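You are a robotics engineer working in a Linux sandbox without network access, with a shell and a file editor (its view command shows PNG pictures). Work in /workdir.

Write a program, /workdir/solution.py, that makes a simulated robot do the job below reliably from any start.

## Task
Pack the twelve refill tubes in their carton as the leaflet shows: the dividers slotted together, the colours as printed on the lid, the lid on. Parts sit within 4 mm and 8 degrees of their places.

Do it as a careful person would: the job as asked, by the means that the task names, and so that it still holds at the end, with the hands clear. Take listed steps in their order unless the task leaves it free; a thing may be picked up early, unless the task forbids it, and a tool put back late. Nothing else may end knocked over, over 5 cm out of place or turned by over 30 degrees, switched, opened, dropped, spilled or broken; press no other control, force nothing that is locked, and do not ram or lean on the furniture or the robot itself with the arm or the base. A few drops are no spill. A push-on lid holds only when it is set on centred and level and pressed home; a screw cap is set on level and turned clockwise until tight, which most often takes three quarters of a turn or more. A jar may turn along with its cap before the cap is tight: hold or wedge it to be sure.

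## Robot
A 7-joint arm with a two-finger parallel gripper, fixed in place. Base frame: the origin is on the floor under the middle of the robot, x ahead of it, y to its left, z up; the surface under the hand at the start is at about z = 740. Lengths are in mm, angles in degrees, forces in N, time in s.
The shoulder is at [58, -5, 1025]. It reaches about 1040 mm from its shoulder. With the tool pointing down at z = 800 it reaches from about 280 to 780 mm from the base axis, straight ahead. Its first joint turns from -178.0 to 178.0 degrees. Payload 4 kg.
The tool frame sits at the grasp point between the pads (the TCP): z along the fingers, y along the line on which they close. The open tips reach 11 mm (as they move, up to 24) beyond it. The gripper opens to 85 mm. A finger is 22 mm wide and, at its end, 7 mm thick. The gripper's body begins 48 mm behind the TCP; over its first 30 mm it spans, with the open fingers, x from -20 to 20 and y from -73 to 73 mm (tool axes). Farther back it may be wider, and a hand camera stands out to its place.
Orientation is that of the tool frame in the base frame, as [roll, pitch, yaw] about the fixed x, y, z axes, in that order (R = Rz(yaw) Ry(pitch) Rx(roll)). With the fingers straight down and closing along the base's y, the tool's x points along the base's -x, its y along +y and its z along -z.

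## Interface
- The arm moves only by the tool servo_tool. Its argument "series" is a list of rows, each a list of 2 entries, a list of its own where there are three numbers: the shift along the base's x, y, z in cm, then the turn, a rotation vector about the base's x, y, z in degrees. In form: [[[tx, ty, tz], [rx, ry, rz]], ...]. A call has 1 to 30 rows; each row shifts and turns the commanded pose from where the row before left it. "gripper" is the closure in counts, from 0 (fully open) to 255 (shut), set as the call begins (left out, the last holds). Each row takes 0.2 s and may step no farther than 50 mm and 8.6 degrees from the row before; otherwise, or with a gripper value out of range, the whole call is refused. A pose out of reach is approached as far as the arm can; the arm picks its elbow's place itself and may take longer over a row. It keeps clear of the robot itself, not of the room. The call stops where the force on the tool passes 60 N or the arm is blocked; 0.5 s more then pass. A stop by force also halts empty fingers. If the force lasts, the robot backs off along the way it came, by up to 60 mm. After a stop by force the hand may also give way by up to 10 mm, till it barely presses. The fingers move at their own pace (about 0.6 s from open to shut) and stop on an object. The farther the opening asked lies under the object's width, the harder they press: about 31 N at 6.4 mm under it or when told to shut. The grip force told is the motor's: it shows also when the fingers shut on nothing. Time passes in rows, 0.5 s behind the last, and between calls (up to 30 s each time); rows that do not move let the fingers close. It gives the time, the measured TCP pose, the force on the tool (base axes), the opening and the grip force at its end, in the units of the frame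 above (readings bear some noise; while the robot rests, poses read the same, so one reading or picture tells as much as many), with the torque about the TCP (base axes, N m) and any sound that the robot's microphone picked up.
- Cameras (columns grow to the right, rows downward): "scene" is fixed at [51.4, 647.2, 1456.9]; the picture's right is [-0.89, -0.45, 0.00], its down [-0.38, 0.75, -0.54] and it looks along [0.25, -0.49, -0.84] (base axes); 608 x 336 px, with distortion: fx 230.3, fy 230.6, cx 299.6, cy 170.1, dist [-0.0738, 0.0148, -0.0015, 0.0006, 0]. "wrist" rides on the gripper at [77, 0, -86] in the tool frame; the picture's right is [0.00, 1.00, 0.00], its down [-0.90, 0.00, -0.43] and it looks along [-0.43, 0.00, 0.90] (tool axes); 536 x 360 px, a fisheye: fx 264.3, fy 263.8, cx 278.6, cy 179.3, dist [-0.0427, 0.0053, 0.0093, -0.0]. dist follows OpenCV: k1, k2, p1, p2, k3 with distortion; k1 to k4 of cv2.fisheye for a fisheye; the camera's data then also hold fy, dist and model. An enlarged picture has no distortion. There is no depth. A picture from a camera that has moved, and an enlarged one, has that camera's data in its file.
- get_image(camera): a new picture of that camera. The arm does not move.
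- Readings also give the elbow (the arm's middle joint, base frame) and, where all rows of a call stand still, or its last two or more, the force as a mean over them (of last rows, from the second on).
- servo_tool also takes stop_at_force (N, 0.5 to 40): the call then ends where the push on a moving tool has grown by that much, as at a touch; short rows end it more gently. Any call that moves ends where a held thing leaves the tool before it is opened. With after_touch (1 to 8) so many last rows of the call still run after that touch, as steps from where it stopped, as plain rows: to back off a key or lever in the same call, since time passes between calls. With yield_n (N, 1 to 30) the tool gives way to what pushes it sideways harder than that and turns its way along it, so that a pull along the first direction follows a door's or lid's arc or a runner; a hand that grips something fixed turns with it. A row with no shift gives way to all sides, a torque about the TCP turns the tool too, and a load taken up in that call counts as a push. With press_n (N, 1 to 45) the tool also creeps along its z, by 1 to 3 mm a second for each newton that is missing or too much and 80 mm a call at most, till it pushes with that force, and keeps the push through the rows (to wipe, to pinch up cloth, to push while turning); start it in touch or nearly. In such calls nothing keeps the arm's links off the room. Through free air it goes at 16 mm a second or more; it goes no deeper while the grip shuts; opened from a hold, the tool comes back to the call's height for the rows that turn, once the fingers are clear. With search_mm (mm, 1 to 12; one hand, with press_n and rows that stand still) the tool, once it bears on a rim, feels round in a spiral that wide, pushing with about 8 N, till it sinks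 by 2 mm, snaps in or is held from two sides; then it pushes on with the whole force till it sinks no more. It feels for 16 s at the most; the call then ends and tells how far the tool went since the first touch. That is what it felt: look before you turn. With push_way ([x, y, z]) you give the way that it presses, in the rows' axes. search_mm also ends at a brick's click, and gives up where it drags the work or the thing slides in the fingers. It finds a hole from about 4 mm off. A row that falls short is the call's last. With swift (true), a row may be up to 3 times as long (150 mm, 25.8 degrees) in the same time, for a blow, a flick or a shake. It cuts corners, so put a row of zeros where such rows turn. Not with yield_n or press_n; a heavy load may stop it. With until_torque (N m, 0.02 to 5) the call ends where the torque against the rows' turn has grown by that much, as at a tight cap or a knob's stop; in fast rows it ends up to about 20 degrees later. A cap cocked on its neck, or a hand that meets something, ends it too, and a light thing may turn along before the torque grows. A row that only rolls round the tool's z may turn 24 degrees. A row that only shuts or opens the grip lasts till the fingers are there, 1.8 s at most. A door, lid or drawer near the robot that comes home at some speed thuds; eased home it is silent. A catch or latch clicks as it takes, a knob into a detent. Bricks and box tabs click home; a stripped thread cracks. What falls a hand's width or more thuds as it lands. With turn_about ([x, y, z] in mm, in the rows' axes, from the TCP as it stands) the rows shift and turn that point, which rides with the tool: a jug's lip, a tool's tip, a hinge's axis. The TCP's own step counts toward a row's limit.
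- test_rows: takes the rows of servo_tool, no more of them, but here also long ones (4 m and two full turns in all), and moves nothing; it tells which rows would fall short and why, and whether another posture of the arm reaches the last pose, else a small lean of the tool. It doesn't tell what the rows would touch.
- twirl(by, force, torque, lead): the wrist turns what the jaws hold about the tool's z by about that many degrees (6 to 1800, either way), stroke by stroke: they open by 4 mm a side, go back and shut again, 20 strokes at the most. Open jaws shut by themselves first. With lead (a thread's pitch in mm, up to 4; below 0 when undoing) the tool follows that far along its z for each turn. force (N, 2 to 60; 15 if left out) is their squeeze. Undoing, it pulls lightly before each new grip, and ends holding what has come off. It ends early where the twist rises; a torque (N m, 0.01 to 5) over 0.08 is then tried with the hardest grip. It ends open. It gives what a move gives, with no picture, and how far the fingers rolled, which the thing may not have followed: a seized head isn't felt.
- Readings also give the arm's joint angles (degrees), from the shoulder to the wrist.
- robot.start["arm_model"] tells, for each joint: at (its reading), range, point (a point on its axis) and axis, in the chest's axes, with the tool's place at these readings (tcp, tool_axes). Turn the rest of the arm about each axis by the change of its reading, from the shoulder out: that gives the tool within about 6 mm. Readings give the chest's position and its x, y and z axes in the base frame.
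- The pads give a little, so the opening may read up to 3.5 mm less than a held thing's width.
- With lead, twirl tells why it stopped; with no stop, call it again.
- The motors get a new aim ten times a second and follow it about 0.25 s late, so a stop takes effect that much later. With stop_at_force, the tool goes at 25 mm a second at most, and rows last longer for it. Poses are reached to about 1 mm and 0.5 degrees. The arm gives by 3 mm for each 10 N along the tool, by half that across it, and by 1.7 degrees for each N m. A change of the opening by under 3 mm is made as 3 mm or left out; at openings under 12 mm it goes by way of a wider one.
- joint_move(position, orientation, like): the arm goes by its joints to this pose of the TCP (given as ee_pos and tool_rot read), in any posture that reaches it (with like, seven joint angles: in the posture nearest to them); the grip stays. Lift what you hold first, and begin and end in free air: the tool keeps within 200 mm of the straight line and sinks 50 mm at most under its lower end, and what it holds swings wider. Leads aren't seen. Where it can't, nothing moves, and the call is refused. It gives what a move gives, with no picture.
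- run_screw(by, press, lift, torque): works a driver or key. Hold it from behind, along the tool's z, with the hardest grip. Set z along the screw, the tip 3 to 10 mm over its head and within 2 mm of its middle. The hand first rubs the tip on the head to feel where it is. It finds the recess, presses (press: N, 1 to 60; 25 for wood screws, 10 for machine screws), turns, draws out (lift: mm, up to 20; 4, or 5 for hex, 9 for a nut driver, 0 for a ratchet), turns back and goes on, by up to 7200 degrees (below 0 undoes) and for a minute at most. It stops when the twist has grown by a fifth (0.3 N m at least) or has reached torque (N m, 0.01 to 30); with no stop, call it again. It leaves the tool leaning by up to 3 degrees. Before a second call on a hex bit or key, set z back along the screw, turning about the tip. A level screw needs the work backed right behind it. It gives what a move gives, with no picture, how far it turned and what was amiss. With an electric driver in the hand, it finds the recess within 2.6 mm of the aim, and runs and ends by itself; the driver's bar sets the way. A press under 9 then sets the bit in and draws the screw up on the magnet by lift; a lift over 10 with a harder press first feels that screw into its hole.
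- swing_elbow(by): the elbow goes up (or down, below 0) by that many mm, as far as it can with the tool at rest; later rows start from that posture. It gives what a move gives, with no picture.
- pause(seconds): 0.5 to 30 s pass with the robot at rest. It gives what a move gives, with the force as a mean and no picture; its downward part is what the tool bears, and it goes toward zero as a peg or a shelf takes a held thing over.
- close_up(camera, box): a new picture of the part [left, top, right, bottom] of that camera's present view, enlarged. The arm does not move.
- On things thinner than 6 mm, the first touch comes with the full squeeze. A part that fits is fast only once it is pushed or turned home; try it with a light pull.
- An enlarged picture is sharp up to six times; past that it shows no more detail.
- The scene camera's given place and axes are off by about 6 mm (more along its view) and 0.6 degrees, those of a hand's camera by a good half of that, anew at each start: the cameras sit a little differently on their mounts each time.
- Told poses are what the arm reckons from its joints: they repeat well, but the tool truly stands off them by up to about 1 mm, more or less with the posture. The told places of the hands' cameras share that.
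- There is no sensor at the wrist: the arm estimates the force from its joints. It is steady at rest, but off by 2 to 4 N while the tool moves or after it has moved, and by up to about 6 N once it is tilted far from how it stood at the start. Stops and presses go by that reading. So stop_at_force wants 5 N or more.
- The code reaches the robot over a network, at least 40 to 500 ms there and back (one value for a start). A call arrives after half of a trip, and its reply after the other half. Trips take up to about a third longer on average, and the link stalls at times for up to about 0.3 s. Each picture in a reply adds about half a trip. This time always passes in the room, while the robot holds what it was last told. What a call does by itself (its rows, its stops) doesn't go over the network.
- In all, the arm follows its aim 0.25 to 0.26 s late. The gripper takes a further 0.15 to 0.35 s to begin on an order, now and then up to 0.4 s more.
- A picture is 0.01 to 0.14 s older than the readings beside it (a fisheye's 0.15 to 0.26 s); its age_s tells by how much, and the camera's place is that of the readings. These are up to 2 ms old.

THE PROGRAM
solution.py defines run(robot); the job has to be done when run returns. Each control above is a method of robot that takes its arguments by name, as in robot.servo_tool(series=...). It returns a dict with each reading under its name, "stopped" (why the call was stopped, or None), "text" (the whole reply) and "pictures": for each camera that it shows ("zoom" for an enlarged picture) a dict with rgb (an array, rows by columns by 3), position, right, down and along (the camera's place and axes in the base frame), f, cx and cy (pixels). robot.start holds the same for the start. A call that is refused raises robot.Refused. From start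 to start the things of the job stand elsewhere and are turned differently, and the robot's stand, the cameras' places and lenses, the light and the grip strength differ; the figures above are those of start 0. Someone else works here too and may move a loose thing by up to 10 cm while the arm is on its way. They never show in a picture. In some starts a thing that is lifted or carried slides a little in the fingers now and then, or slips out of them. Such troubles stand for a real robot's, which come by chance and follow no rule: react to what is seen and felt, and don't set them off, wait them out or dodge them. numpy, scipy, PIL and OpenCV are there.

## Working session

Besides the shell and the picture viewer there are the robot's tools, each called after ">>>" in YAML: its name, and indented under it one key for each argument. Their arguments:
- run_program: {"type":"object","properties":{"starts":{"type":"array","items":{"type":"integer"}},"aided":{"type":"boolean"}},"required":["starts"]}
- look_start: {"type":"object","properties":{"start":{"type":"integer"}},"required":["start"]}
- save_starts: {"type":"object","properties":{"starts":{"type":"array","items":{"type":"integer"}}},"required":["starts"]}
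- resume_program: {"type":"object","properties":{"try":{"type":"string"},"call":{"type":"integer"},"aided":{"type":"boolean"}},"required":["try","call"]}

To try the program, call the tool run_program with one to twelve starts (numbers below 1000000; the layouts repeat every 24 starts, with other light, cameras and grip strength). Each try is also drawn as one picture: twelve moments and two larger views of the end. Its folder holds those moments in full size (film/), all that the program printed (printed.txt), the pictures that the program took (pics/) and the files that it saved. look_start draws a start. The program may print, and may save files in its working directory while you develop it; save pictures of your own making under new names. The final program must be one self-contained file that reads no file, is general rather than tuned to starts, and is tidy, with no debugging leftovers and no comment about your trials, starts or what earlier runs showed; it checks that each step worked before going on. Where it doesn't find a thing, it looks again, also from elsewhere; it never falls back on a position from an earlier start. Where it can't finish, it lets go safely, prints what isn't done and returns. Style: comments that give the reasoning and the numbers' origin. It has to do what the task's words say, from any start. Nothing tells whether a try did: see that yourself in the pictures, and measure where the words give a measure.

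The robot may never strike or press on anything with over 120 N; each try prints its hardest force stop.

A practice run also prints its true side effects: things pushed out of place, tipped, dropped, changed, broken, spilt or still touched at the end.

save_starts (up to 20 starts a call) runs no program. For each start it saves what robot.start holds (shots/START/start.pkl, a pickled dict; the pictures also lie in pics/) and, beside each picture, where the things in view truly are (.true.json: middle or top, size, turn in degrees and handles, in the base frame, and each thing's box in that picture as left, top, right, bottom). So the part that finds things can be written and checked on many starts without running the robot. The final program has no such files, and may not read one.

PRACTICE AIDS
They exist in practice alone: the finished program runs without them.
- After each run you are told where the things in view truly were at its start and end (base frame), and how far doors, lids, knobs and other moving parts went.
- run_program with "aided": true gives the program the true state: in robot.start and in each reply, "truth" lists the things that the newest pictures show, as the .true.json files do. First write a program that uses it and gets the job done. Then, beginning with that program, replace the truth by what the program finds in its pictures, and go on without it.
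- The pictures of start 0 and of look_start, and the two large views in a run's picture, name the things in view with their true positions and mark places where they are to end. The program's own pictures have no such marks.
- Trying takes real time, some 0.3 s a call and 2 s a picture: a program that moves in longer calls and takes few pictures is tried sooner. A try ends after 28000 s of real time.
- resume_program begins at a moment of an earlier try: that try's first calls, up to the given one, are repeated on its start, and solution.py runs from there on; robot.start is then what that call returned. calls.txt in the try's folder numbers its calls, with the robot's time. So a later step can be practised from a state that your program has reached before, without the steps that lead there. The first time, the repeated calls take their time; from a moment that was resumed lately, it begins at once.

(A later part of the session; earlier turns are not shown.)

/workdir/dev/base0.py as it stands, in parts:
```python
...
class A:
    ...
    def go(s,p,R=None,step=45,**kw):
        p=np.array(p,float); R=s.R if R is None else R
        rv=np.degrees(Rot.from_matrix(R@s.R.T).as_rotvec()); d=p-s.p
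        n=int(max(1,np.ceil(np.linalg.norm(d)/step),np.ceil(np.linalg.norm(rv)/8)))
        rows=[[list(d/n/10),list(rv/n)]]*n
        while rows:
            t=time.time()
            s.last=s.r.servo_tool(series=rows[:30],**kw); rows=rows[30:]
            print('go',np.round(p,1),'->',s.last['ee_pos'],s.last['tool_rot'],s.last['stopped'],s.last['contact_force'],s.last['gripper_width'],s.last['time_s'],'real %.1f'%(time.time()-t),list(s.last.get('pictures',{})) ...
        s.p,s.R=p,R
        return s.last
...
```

View /workdir/tmp/a.png

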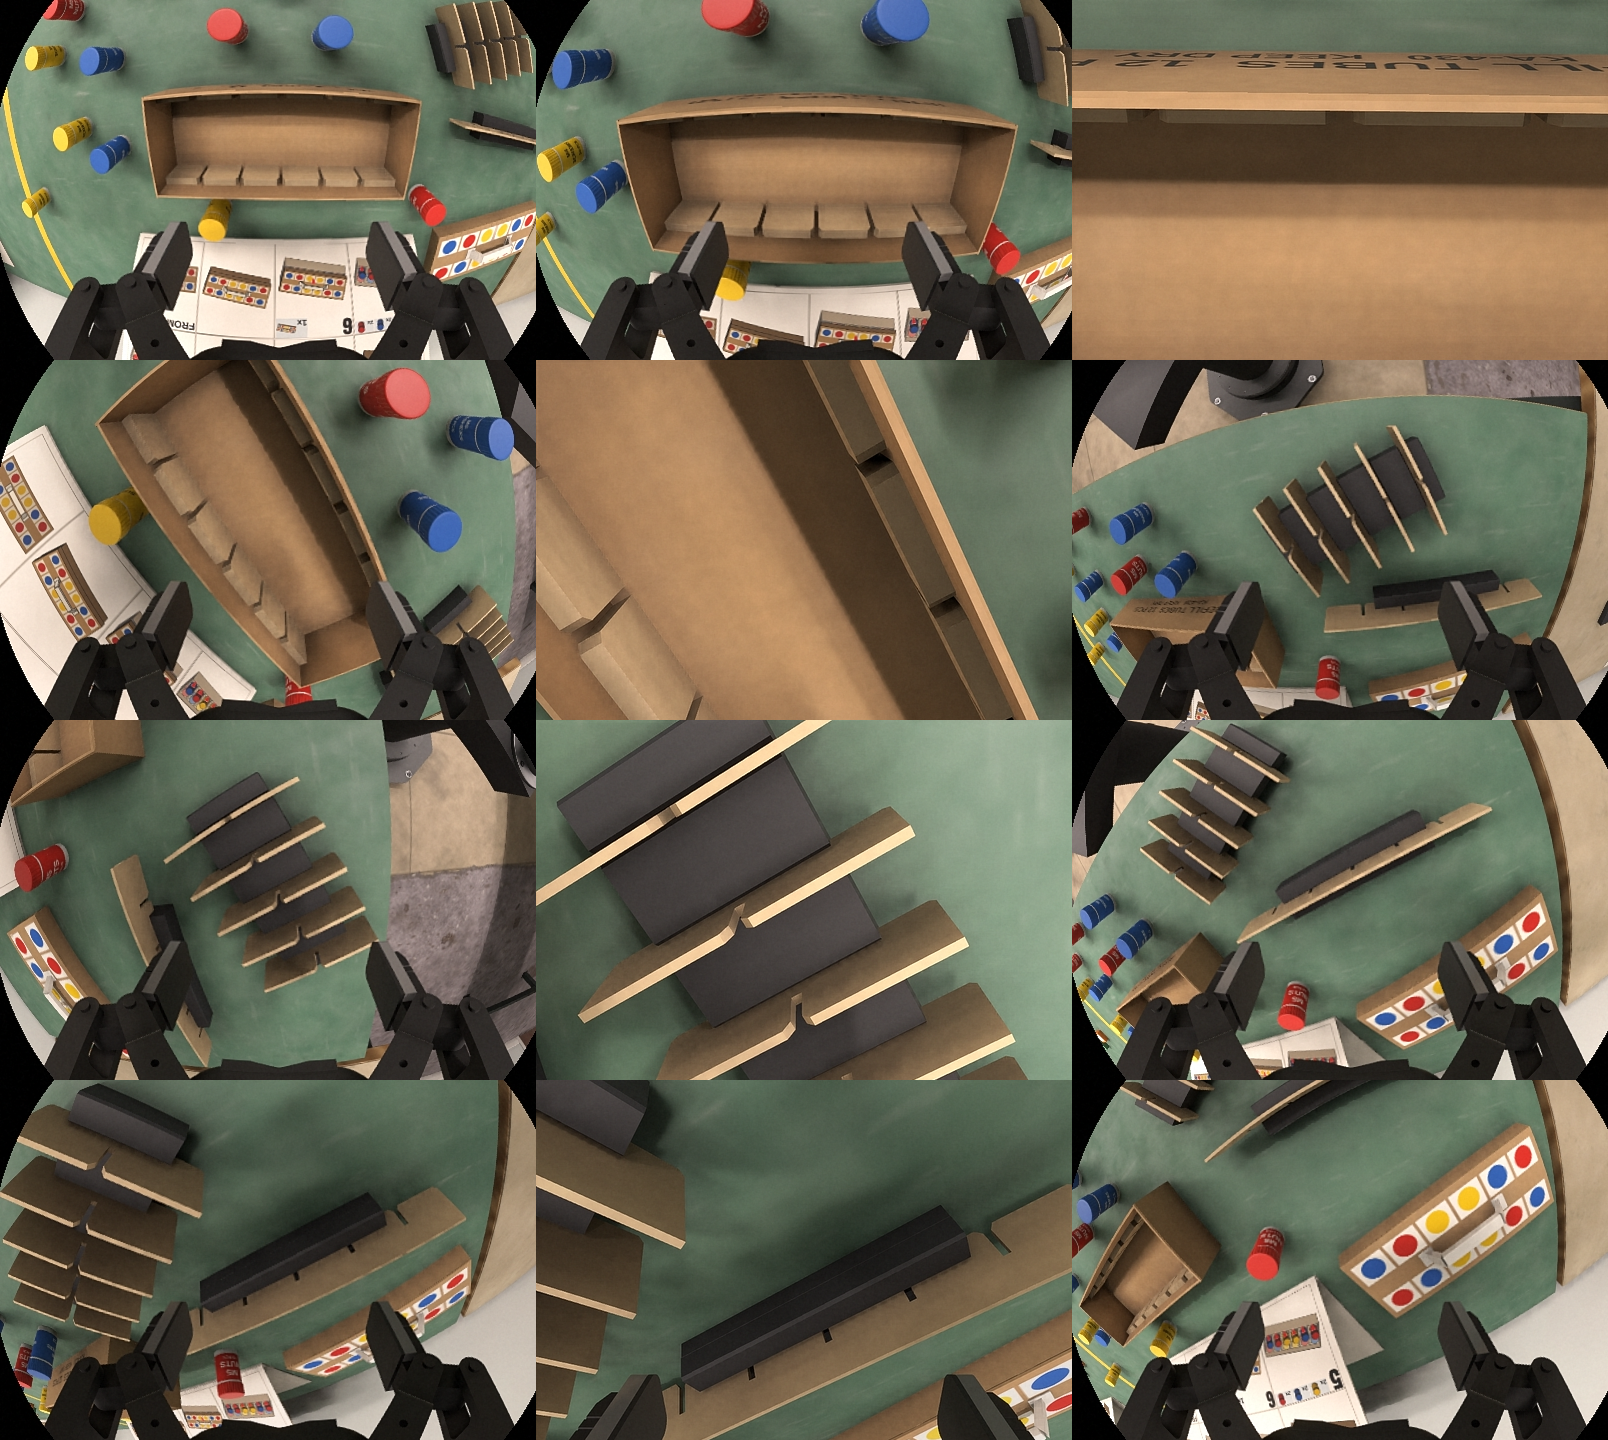

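```bash
cd /workdir; cat > dev/cam0.py <<'E'
import numpy as np, cv2, pickle, json
def proj(P,X):
    R=np.array([P['right'],P['down'],P['along']]); c=(np.asarray(X,float)-P['position'])@R.T
    x,y,z=c[...,0],c[...,1],c[...,2]
    m=P.get('model'); k=P.get('dist')
    if m=='fisheye':
        r=np.hypot(x,y); t=np.arctan2(r,z); td=t*(1+k[0]*t**2+k[1]*t**4+k[2]*t**6+k[3]*t**8); s=td/np.maximum(r,1e-9); a,b=x*s,y*s
    else:
        z=np.maximum(z,1e-3); a,b=x/z,y/z
        if m=='radial':
            r2=a*a+b*b; g=1+k[0]*r2+k[1]*r2**2+k[4]*r2**3
            a,b=a*g+2*k[2]*a*b+k[3]*(r2+2*a*a),b*g+k[2]*(r2+2*b*b)+2*k[3]*a*b
    return np.stack([P['f']*a+P['cx'],P.get('fy',P['f'])*b+P['cy']],-1)
def truth(s):
    T={}
    for c in ('scene','wrist'):
        for t in json.load(open(f'/workdir/shots/{s}/pics/000_{c}.true.json'))['things']:
            T[(t['name'],tuple(t['centre']))]=t
    return list(T.values())
E
cat > dev/orth.py <<'E'
from cam0 import *
for part in range(2):
  ims=[]
  for s in range(12*part,12*part+12):
    d=pickle.load(open(f'/workdir/shots/{s}/start.pkl','rb')); P=d['pictures']['scene']
    c=[t for t in truth(s) if t['name']=='tube carton'][0]['centre']
    a=np.arctan2(c[1],c[0]); u=np.array([np.cos(a),np.sin(a),0]); v=np.array([np.sin(a),-np.cos(a),0])
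    res=2.5
    I,J=np.meshgrid(np.arange(-750,750,res),np.arange(1100,50,-res))
    X=I[...,None]*v+J[...,None]*u+[0,0,765]
    uv=proj(P,X).astype(np.float32)
    im=cv2.remap(P['rgb'][:,:,::-1],uv[...,0],uv[...,1],cv2.INTER_CUBIC)
    sh=np.array([60,0,0]); 
    for r in (730,830,930): cv2.circle(im,(int((sh@v+750)/res),int((1100-sh@u)/res)),int(r/res),(0,255,255),1)
    cv2.putText(im,str(s),(5,20),0,0.7,(0,0,255),2)
    ims.append(im)
  cv2.imwrite(f'/workdir/tmp/m{part}.png',np.vstack([np.hstack(ims[i:i+3]) for i in range(0,12,3)]))
E
cd dev; python3 orth.py
```

```text
(no output)
```

View /workdir/tmp/m0.png

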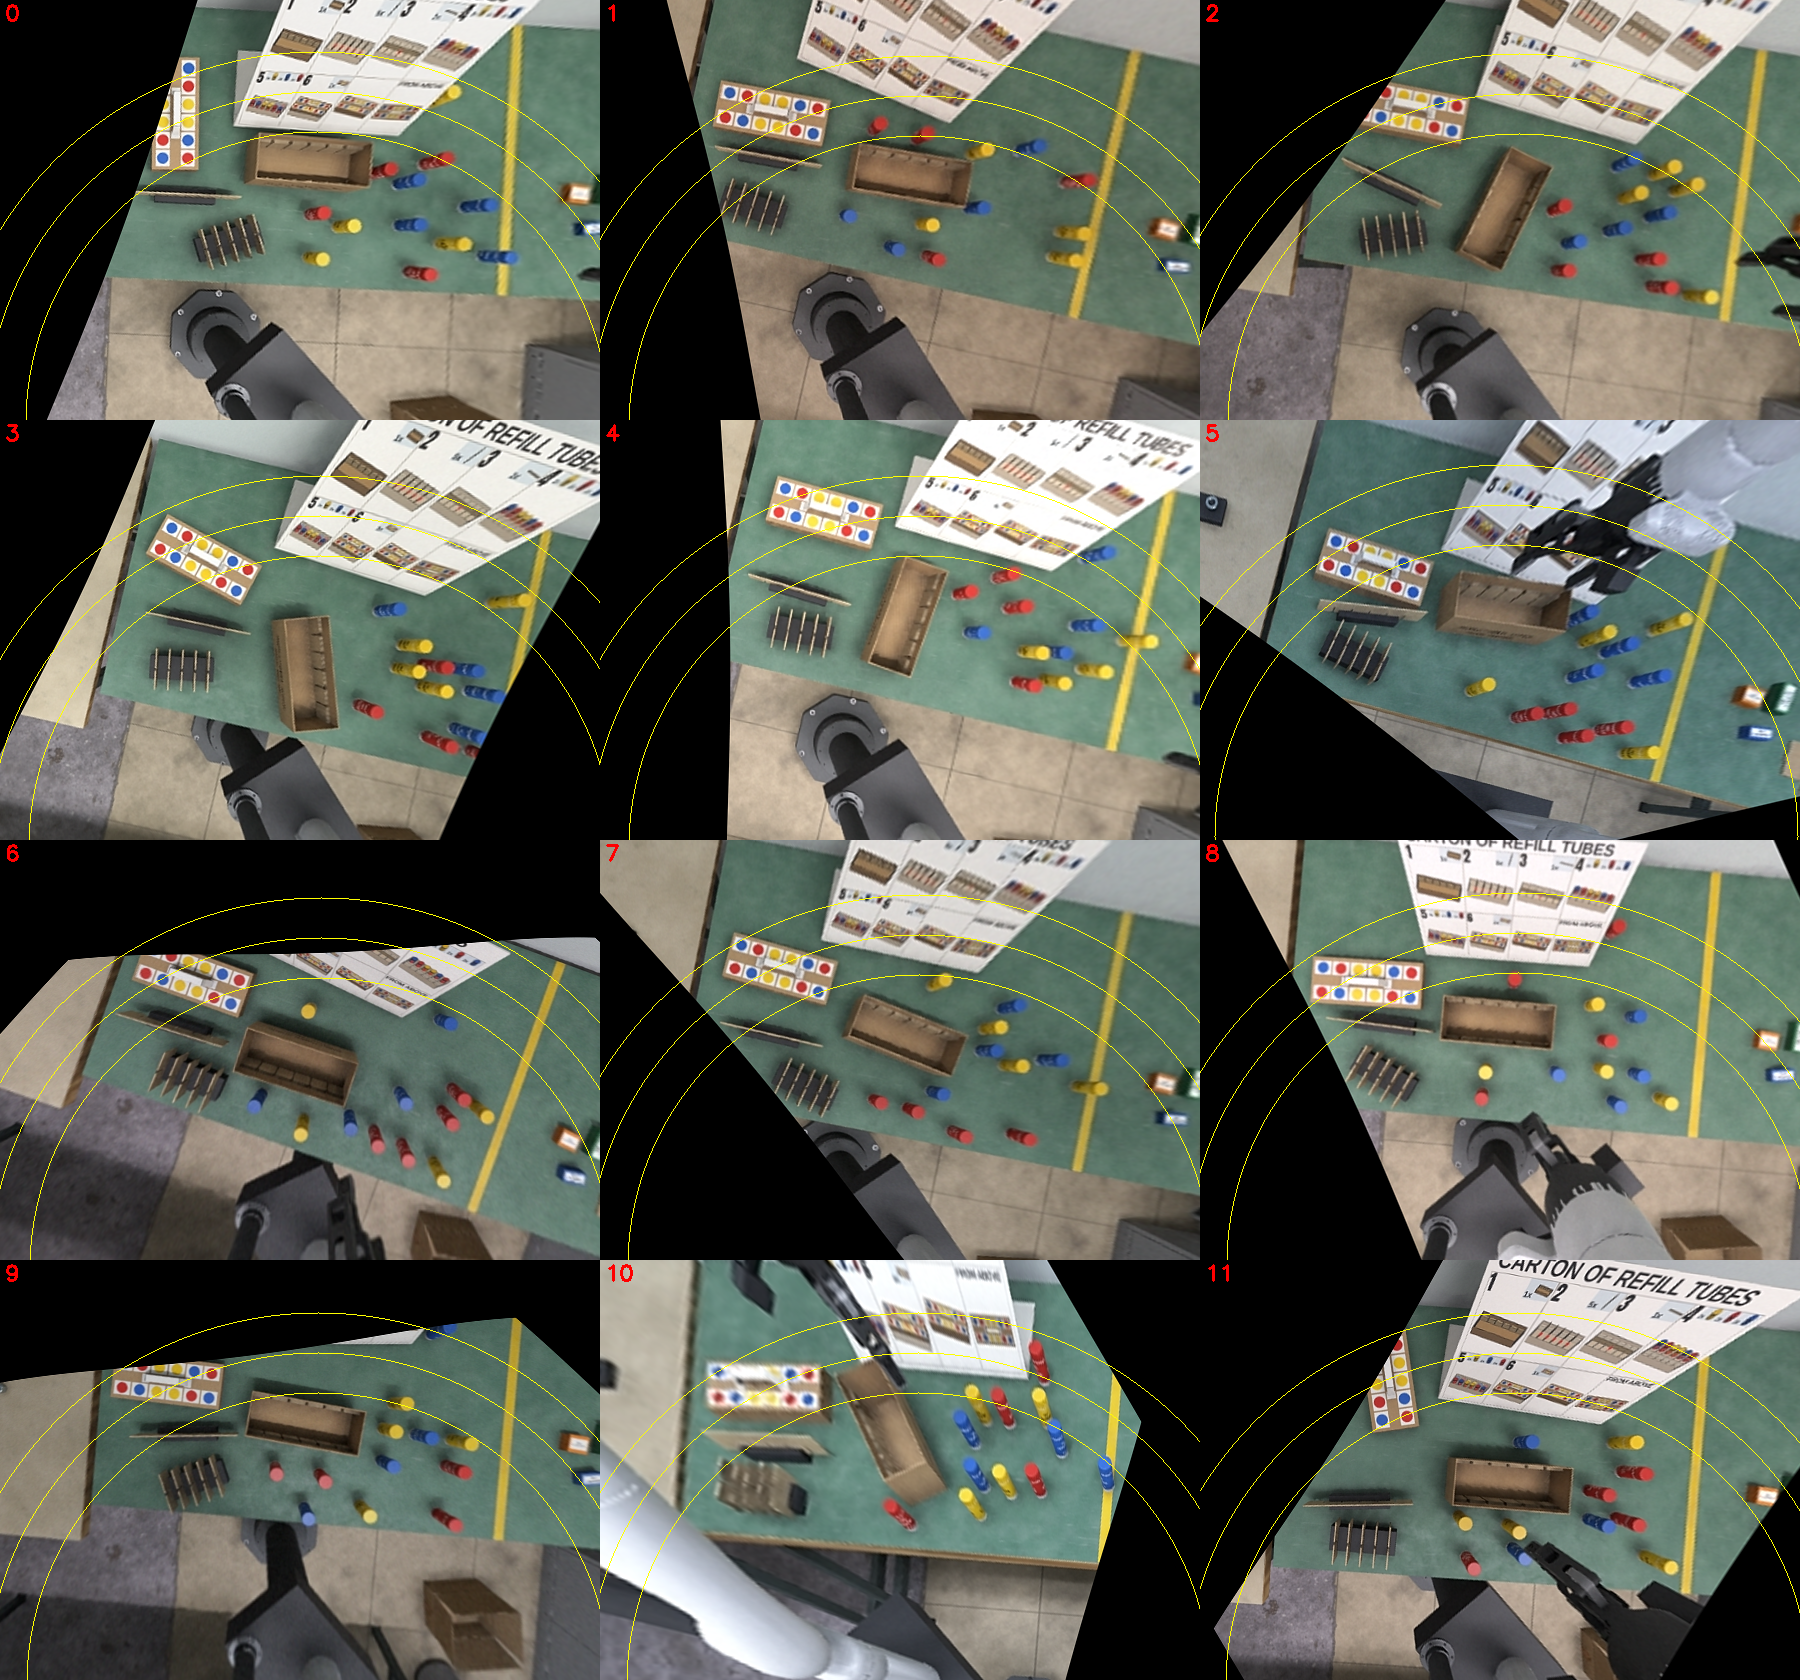

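View /workdir/tmp/m1.png

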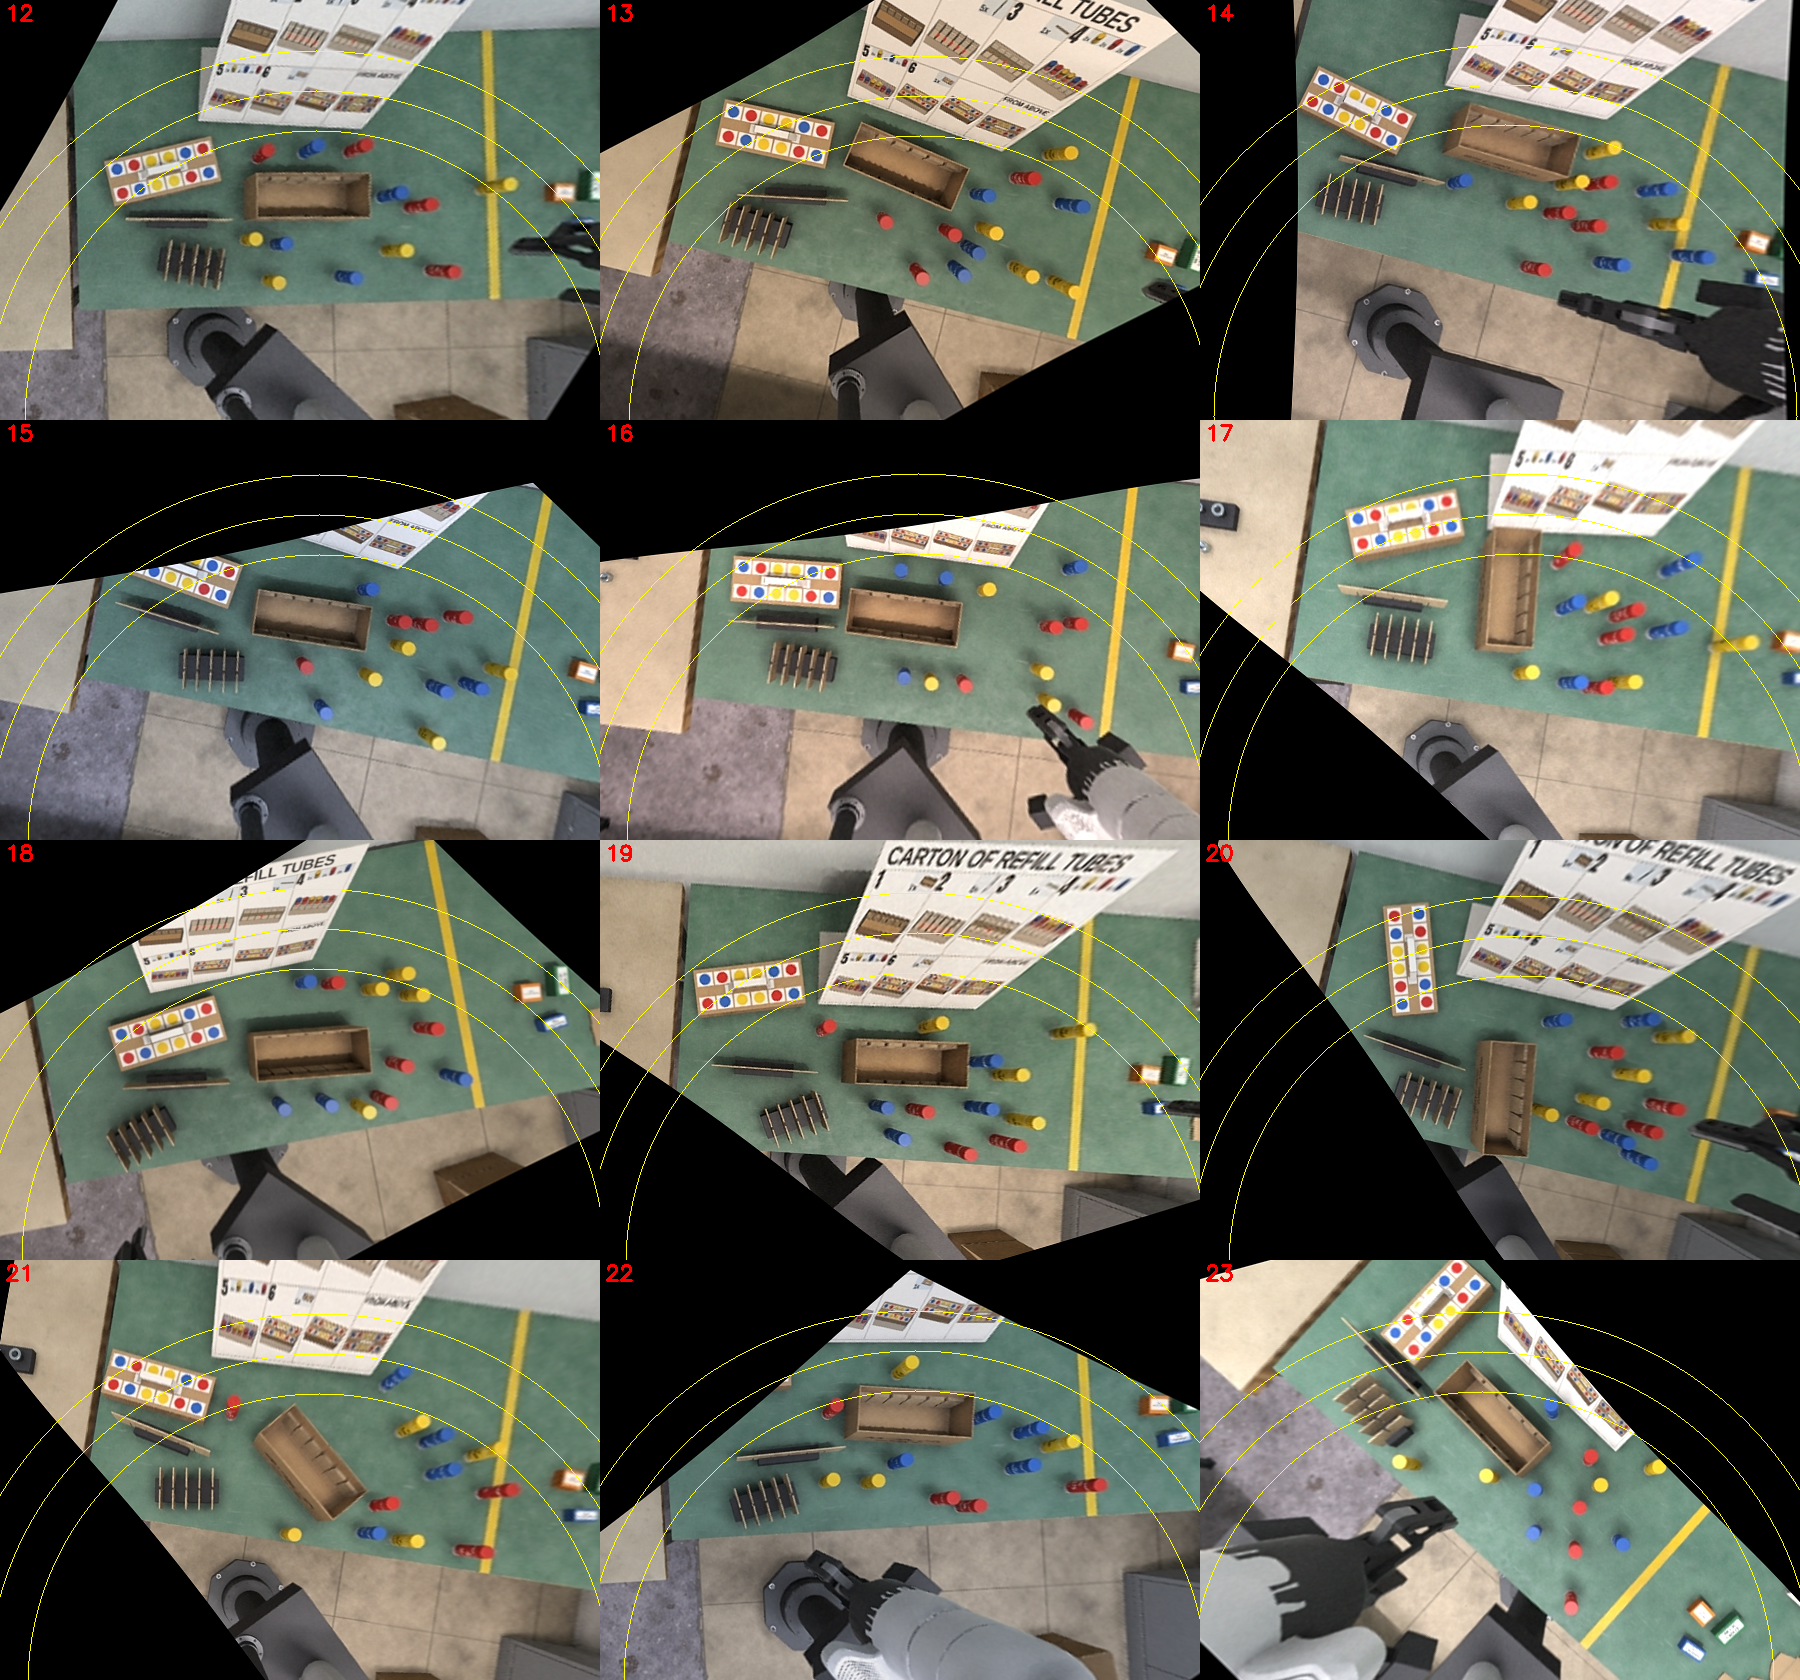

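```bash
cd /workdir; cat > dev/base1.py <<'E'
import numpy as np, cv2, time, pickle
from scipy.spatial.transform import Rotation as Rot
def Rm(rpy): return Rot.from_euler('xyz',rpy,degrees=True).as_matrix()
def rv2R(v): return Rot.from_rotvec(np.radians(v)).as_matrix()
def R2rv(R): return np.degrees(Rot.from_matrix(R).as_rotvec())
def wrap(a,p=360): return (a+p/2)%p-p/2
FLIP=np.diag([1.,-1,-1])
def az(p): return np.degrees(np.arctan2(p[1],p[0]-60))
def hand(yaw,tilt=0,head=0):
    # yaw: heading of the tool's x; the fingers swing by tilt toward head
    h=np.radians(head)
    return rv2R(tilt*np.array([np.sin(h),-np.cos(h),0]))@rv2R([0,0,yaw])@FLIP
def split(R):
    z=R[:,2]; ax=np.cross([0,0,-1.],z); n=np.linalg.norm(ax)
    t=ax/max(n,1e-9)*np.degrees(np.arctan2(n,-z[2])); x=rv2R(-t)@R[:,0]
    return t,np.degrees(np.arctan2(x[1],x[0]))
class A:
    def __init__(s,robot):
        s.r=robot; s.last=robot.start; s.log=[]
        for c in ('scene','wrist'): s.rec('start_'+c,robot.start['pictures'][c])
    @property
    def p(s): return np.array(s.last['ee_pos'])
    @property
    def R(s): return Rm(s.last['tool_rot'])
    def go(s,p,R=None,step=45,still=1,**kw):
        p=np.array(p,float); R=s.R if R is None else R
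        t0,y0=split(s.R); t1,y1=split(R); p0=s.p
        j7=s.last['joint angles'][6]
        r0=j7+wrap(y0-az(p0)-j7); r1=wrap(y1-az(p)); dy=r1-r0+wrap(az(p)-az(p0))
        if abs(wrap(y1-y0))<3 and np.linalg.norm(p-p0)<150: dy=wrap(y1-y0)
        n=int(max(1,np.ceil(np.linalg.norm(p-p0)/step),np.ceil((abs(dy)+np.linalg.norm(t1-t0))/8)))
        rows=[];Rp=s.R
        for i in range(1,n+1):
            Rn=rv2R(t0+(t1-t0)*i/n)@rv2R([0,0,y0+dy*i/n])@FLIP
            rows.append([list((p-p0)/n/10),list(R2rv(Rn@Rp.T))]);Rp=Rn
        rows+=[[[0,0,0],[0,0,0]]]*still
        while rows:
            t=time.time()
            s.last=s.r.servo_tool(series=rows[:30],**kw); rows=rows[30:]
        print('go',np.round(p,1),'err',np.round(s.p-p,1),np.round(R2rv(s.R@R.T),1),s.last['stopped'],s.last['contact_force'],s.last['gripper_width'],s.last['joint angles'],s.last['time_s'])
        return s.last
    def rec(s,name,P):
        s.log.append(dict(name=name,pic=dict(P),ee=s.last['ee_pos'],rot=s.last['tool_rot'],w=s.last['gripper_width'],q=s.last['joint angles']))
    def pic(s,name,box=None,cam='wrist'):
        r=s.r.get_image(camera=cam) if box is None else s.r.close_up(camera=cam,box=[int(b) for b in box])
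        P=list(r['pictures'].values())[0]
        cv2.imwrite(name+'.png',P['rgb'][:,:,::-1])
        s.rec(name,P)
        pickle.dump(s.log,open('log.pkl','wb'))
        return P
E
cat dev/base1.py dev/cam0.py > solution.py; cat >> solution.py <<'E'
def run(robot):
    a=A(robot); S=robot.start['pictures']['scene']
    C=np.array([469,325,0.]); cy=129
    def zoomat(n,X,h,P=None,cam='wrist'):
        P=P or a.log[-1]['pic']
        u=proj(P,np.array(X,float)); a.pic(n,[u[0]-h,u[1]-h,u[0]+h,u[1]+h],cam)
    a.go([350,330,1040],hand(-160)); a.pic('o0')
    for i,y in enumerate([-100,-51,-10,39,84,129,175]):
        a.go(C+[0,0,880],hand(y)); 
        a.go(C+[0,0,880],hand(y)); P=a.pic(f'c{i}')
        if y in(39,-51,129):
            u=np.array([np.cos(np.radians(cy)),np.sin(np.radians(cy)),0]); v=np.array([-u[1],u[0],0])
            zoomat(f'c{i}za',C+v*48+[0,0,775],32,P)
            zoomat(f'c{i}zb',C+v*45+u*115+[0,0,790],45,P)
    a.go(C+[0,0,900],hand(39,20,39)); a.pic('c7')
    a.go(C+[0,0,900],hand(39,20,129)); a.pic('c8')
    a.go(C+[0,0,900],hand(39,20,219)); a.pic('c9')
    a.go(C+[0,0,1000],hand(39)); a.pic('c10')
    L=np.array([292,632,0.])
    for i,y in enumerate([-40,50,140]):
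        a.go(L+[0,0,860],hand(y)); P=a.pic(f'd{i}'); zoomat(f'd{i}z',L+[0,0,775],80,P)
    a.go(L+[-80,-80,830],hand(45,45,45)); a.pic('d3')
    a.go([420,200,900],hand(30)); 
    a.go([330,380,1130],hand(-60,60,100)); 
    zoomat('h0',a.p-a.R[:,2]*90,80,S,'scene')
    a.go([330,380,1130],hand(100,60,100),gripper=255); 
    zoomat('h1',a.p-a.R[:,2]*90,80,S,'scene'); a.pic('up')
E
```

```text
(no output)
```

>>> run_program:
  starts: [18]

```text
start 18: the program crashed; ended at 38 s after 27 calls; force stops 0; side effects: none; picture: runs/006_start18/film.png
truly, at the start (base frame, mm): tube carton middle [469.0, 325.0, 775.0], turned 129.0 degrees; short divider middle [11.0, 567.0, 770.0], turned 64.0 degrees; short divider middle [40.0, 553.0, 770.0], turned 64.0 degrees; short divider middle [68.0, 539.0, 770.0], turned 64.0 degrees; short divider middle [97.0, 525.0, 770.0], turned 64.0 degrees; short divider middle [126.0, 511.0, 770.0], turned 64.0 degrees; long divider middle [226.0, 541.0, 770.0], turned -53.0 degrees; red refill tube middle [573.0, 122.0, 770.0], turned -100.0 degrees; blue refill tube middle [609.0, 422.0, 770.0], turned -118.0 degrees; yellow refill tube middle [690.0, 273.0, 770.0], turned -16.0 degrees; yellow refill tube middle [434.0, 134.0, 770.0], turned 134.0 degrees; red refill tube middle [644.0, 366.0, 770.0], turned 82.0 degrees; blue refill tube middle [326.0, 301.0, 770.0], turned -45.0 degrees; blue refill tube middle [624.0, -8.0, 770.0], turned 168.0 degrees; red refill tube middle [685.0, 113.0, 770.0], turned 78.0 degrees; yellow refill tube middle [755.0, 243.0, 770.0], turned -153.0 degrees
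truly, at the end (base frame, mm): tube carton middle [469.0, 325.0, 775.0], turned 129.0 degrees; short divider middle [11.0, 567.0, 770.0], turned 64.0 degrees; short divider middle [40.0, 553.0, 770.0], turned 64.0 degrees; short divider middle [68.0, 539.0, 770.0], turned 64.0 degrees; short divider middle [97.0, 525.0, 770.0], turned 64.0 degrees; short divider middle [126.0, 511.0, 770.0], turned 64.0 degrees; long divider middle [226.0, 541.0, 770.0], turned -53.0 degrees; red refill tube middle [573.0, 122.0, 770.0], turned -100.0 degrees; blue refill tube middle [609.0, 422.0, 770.0], turned -118.0 degrees; yellow refill tube middle [690.0, 273.0, 770.0], turned -16.0 degrees; yellow refill tube middle [434.0, 134.0, 770.0], turned 134.0 degrees; red refill tube middle [644.0, 366.0, 770.0], turned 82.0 degrees; blue refill tube middle [326.0, 301.0, 770.0], turned -45.0 degrees; blue refill tube middle [624.0, -8.0, 770.0], turned 168.0 degrees; red refill tube middle [685.0, 113.0, 770.0], turned 78.0 degrees; yellow refill tube middle [755.0, 243.0, 770.0], turned -153.0 degrees
0.2 -0.1] None [-1.0, -1.1, 0.9] 85.1 [73.0, 52.6, 67.9, 86.3, -49.8, 75.2, -99.8] 13.8
go [469. 325. 880.] err [-0.8  0.6  0.5] [ 0.1 -0.1 -0. ] None [0.0, -1.9, -0.2] 85.1 [69.7, 47.6, 57.5, 86.3, -41.7, 69.3, -56.6] 16.8
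go [469. 325. 880.] err [ 0.5  0.4 -0.2] [ 0.1 -0.1 -0.1] None [0.1, -0.9, 0.2] 85.1 [69.5, 47.7, 57.5, 86.2, -41.8, 69.3, -56.6] 18.0
go [469. 325. 880.] err [-0.4  0.  -0.3] [-0.1  0.1  0.2] None [0.1, -0.2, -1.4] 85.1 [65.1, 44.1, 47.5, 85.9, -34.3, 65.4, -20.9] 21.9
go [469. 325. 880.] err [ 0.4 -0.5  0.4] [-0.1  0.1  0.1] None [0.0, -0.3, -1.3] 85.1 [65.0, 44.1, 47.5, 85.8, -34.2, 65.5, -20.9] 23.2
go [469. 325. 880.] err [-0.4  0.4 -0.5] [-0.  -0.1 -0.2] None [-0.4, -0.3, -0.4] 85.1 [59.7, 41.0, 36.5, 86.0, -26.3, 61.7, 21.4] 26.1
go [469. 325. 880.] err [ 0.6  0.1 -0.5] [-0.  -0.1  0.2] None [-0.5, -0.6, 0.1] 85.1 [59.5, 41.0, 36.4, 85.9, -26.2, 61.7, 21.9] 27.4
go [469. 325. 880.] err [-0.4  0.2  1.4] [ 0.1  0.1 -0.2] None [0.3, -1.4, -0.3] 85.1 [53.1, 38.8, 25.0, 85.4, -18.0, 59.8, 59.9] 31.2
go [469. 325. 880.] err [-0.5 -0.1 -1.1] [ 0.   0.2 -0.3] None [0.2, -0.7, 0.6] 85.1 [53.0, 39.0, 24.9, 85.5, -18.0, 59.5, 59.9] 32.5
go [469. 325. 880.] err [ 0.8 -0.7  1. ] [-0.1 -0.1  0.3] None [1.1, 0.1, -0.3] 85.1 [46.2, 37.8, 13.2, 85.0, -9.3, 58.3, 98.5] 35.3
go [469. 325. 880.] err [-0.6 -0.2 -0.7] [-0.2 -0.1  0.2] None [0.7, -0.1, 0.4] 85.1 [46.4, 37.8, 13.2, 85.3, -9.3, 58.0, 98.4] 36.5
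Traceback (most recent call last):
  File "solution.py", line 83, in run
    zoomat(f'c{i}zb',C+v*45+u*115+[0,0,790],45,P)
    ~~~~~~^^^^^^^^^^^^^^^^^^^^^^^^^^^^^^^^^^^^^^^
  File "solution.py", line 75, in zoomat
    u=proj(P,np.array(X,float)); a.pic(n,[u[0]-h,u[1]-h,u[0]+h,u[1]+h],cam)
                                 ~~~~~^^^^^^^^^^^^^^^^^^^^^^^^^^^^^^^^^^^^^
  File "solution.py", line 45, in pic
    r=s.r.get_image(camera=cam) if box is None else s.r.close_up(camera=cam,box=[int(b) for b in box])
                                                    ~~~~~~~~~~~~^^^^^^^^^^^^^^^^^^^^^^^^^^^^^^^^^^^^^^
Refused: -33 is not a number from 0 to 360
```

```bash
cd /workdir; python3 - <<'E'
s=open('solution.py').read()
s=s.replace("u=proj(P,np.array(X,float)); a.pic","u=proj(P,np.array(X,float)); H,W=P['rgb'].shape[:2]; u=np.clip(u,h,[W-h,H-h]); a.pic")
s=s.replace("        a.go(C+[0,0,880],hand(y)); \n","")
s=s.replace("class A:","_f=open('log.txt','w')\ndef print(*a): _f.write(' '.join(map(str,a))+'\\n'); _f.flush()\nclass A:")
open('solution.py','w').write(s)
E
```

```text
(no output)
```

>>> run_program:
  starts: [18]
  aided: true

```text
start 18: the program ran to its end; ended at 81 s after 48 calls; force stops 0; side effects: none; picture: runs/007_start18/film.png
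truly, at the start (base frame, mm): tube carton middle [469.0, 325.0, 775.0], turned 129.0 degrees; short divider middle [11.0, 567.0, 770.0], turned 64.0 degrees; short divider middle [40.0, 553.0, 770.0], turned 64.0 degrees; short divider middle [68.0, 539.0, 770.0], turned 64.0 degrees; short divider middle [97.0, 525.0, 770.0], turned 64.0 degrees; short divider middle [126.0, 511.0, 770.0], turned 64.0 degrees; long divider middle [226.0, 541.0, 770.0], turned -53.0 degrees; red refill tube middle [573.0, 122.0, 770.0], turned -100.0 degrees; blue refill tube middle [609.0, 422.0, 770.0], turned -118.0 degrees; yellow refill tube middle [690.0, 273.0, 770.0], turned -16.0 degrees; yellow refill tube middle [434.0, 134.0, 770.0], turned 134.0 degrees; red refill tube middle [644.0, 366.0, 770.0], turned 82.0 degrees; blue refill tube middle [326.0, 301.0, 770.0], turned -45.0 degrees; blue refill tube middle [624.0, -8.0, 770.0], turned 168.0 degrees; red refill tube middle [685.0, 113.0, 770.0], turned 78.0 degrees; yellow refill tube middle [755.0, 243.0, 770.0], turned -153.0 degrees
truly, at the end (base frame, mm): tube carton middle [469.0, 325.0, 775.0], turned 129.0 degrees; short divider middle [11.0, 567.0, 770.0], turned 64.0 degrees; short divider middle [40.0, 553.0, 770.0], turned 64.0 degrees; short divider middle [68.0, 539.0, 770.0], turned 64.0 degrees; short divider middle [97.0, 525.0, 770.0], turned 64.0 degrees; short divider middle [126.0, 511.0, 770.0], turned 64.0 degrees; long divider middle [226.0, 541.0, 770.0], turned -53.0 degrees; red refill tube middle [573.0, 122.0, 770.0], turned -100.0 degrees; blue refill tube middle [609.0, 422.0, 770.0], turned -118.0 degrees; yellow refill tube middle [690.0, 273.0, 770.0], turned -16.0 degrees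; yellow refill tube middle [434.0, 134.0, 770.0], turned 134.0 degrees; red refill tube middle [644.0, 366.0, 770.0], turned 82.0 degrees; blue refill tube middle [326.0, 301.0, 770.0], turned -45.0 degrees; blue refill tube middle [624.0, -8.0, 770.0], turned 168.0 degrees; red refill tube middle [685.0, 113.0, 770.0], turned 78.0 degrees; yellow refill tube middle [755.0, 243.0, 770.0], turned -153.0 degrees
```

```bash
cd /workdir; cat > dev/sheet.py <<'E'
import sys,cv2,numpy as np
def sheet(files,out='/workdir/tmp/a.png',cols=3,h=None):
    ims=[cv2.imread(f) if isinstance(f,str) else f for f in files]
    if h: ims=[cv2.resize(i,(i.shape[1]*h//i.shape[0],h),interpolation=cv2.INTER_AREA) for i in ims]
    H=max(i.shape[0] for i in ims);W=max(i.shape[1] for i in ims)
    o=np.zeros((H*((len(ims)+cols-1)//cols),W*cols,3),np.uint8)
    for j,i in enumerate(ims):
        y,x=(j//cols)*H,(j%cols)*W; o[y:y+i.shape[0],x:x+i.shape[1]]=i
        if isinstance(files[j],str): cv2.putText(o,files[j].split('/')[-1][:-4],(x+4,y+14),0,0.5,(0,255,255),1)
    cv2.imwrite(out,o)
if __name__=='__main__':
    sheet(sys.argv[2:],cols=int(sys.argv[1]))
E
cd runs/007_start18; tail -n 9 log.txt; python3 ../../dev/sheet.py 3 d0z.png d1z.png d2z.png d3.png h0.png h1.png c3za.png c3zb.png up.png
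```

```text
go [469. 325. 900.] err [-0.5 -0.2 -0.6] [-0.3  0.  -0.1] None [0.2, -0.2, 1.1] 85.1 [52.2, 53.9, 33.6, 57.2, -22.0, 95.2, 15.0] 43.9
go [ 469.  325. 1000.] err [0.5 0.  0.2] [ 0.2 -0.1  0.3] None [0.3, 0.0, -0.2] 85.1 [59.2, 33.7, 37.6, 73.9, -20.4, 78.7, 16.8] 46.1
go [292. 632. 860.] err [-0.9  0.  -0.2] [0.1 0.1 0.1] None [0.6, 0.0, 0.0] 85.1 [84.2, 64.7, 50.0, 42.9, -44.2, 85.3, -92.5] 50.0
go [292. 632. 860.] err [0.4 0.3 0.3] [-0.1 -0.1  0.1] None [0.6, -0.4, 0.2] 85.1 [80.5, 62.3, 35.6, 42.2, -31.3, 82.0, -7.1] 54.5
go [292. 632. 860.] err [ 0.2  0.7 -0.1] [-0.1 -0.  -0.2] None [0.1, -1.6, 0.1] 85.1 [76.0, 60.9, 20.6, 41.5, -18.1, 79.9, 77.4] 59.4
go [212. 552. 830.] err [ 0.  -1.3  0.2] [-0.  -0.  -0.1] None [1.1, -0.3, -0.2] 85.1 [112.1, 44.7, 31.5, 117.5, -51.2, -14.5, 3.7] 65.1
go [420. 200. 900.] err [-0.3 -0.2 -0.3] [ 0.3 -0.1  0.1] None [-1.0, -0.2, 0.2] 85.1 [57.7, 27.1, 40.7, 107.2, -22.0, 53.6, 23.4] 68.8
go [ 330.  380. 1130.] err [ 0.   1.  -0.3] [-0.1  0.2  0.3] None [0.1, 0.9, 0.3] 85.1 [57.5, 10.3, 44.0, 111.8, -71.2, 76.2, -44.4] 73.7
go [ 330.  380. 1130.] err [ 0.7  0.1 -0.1] [-0.3  0.1  0.3] None [0.6, 1.9, -0.6] 0.0 [51.7, 9.7, 36.9, 111.5, -70.2, 74.6, 114.8] 79.6
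```

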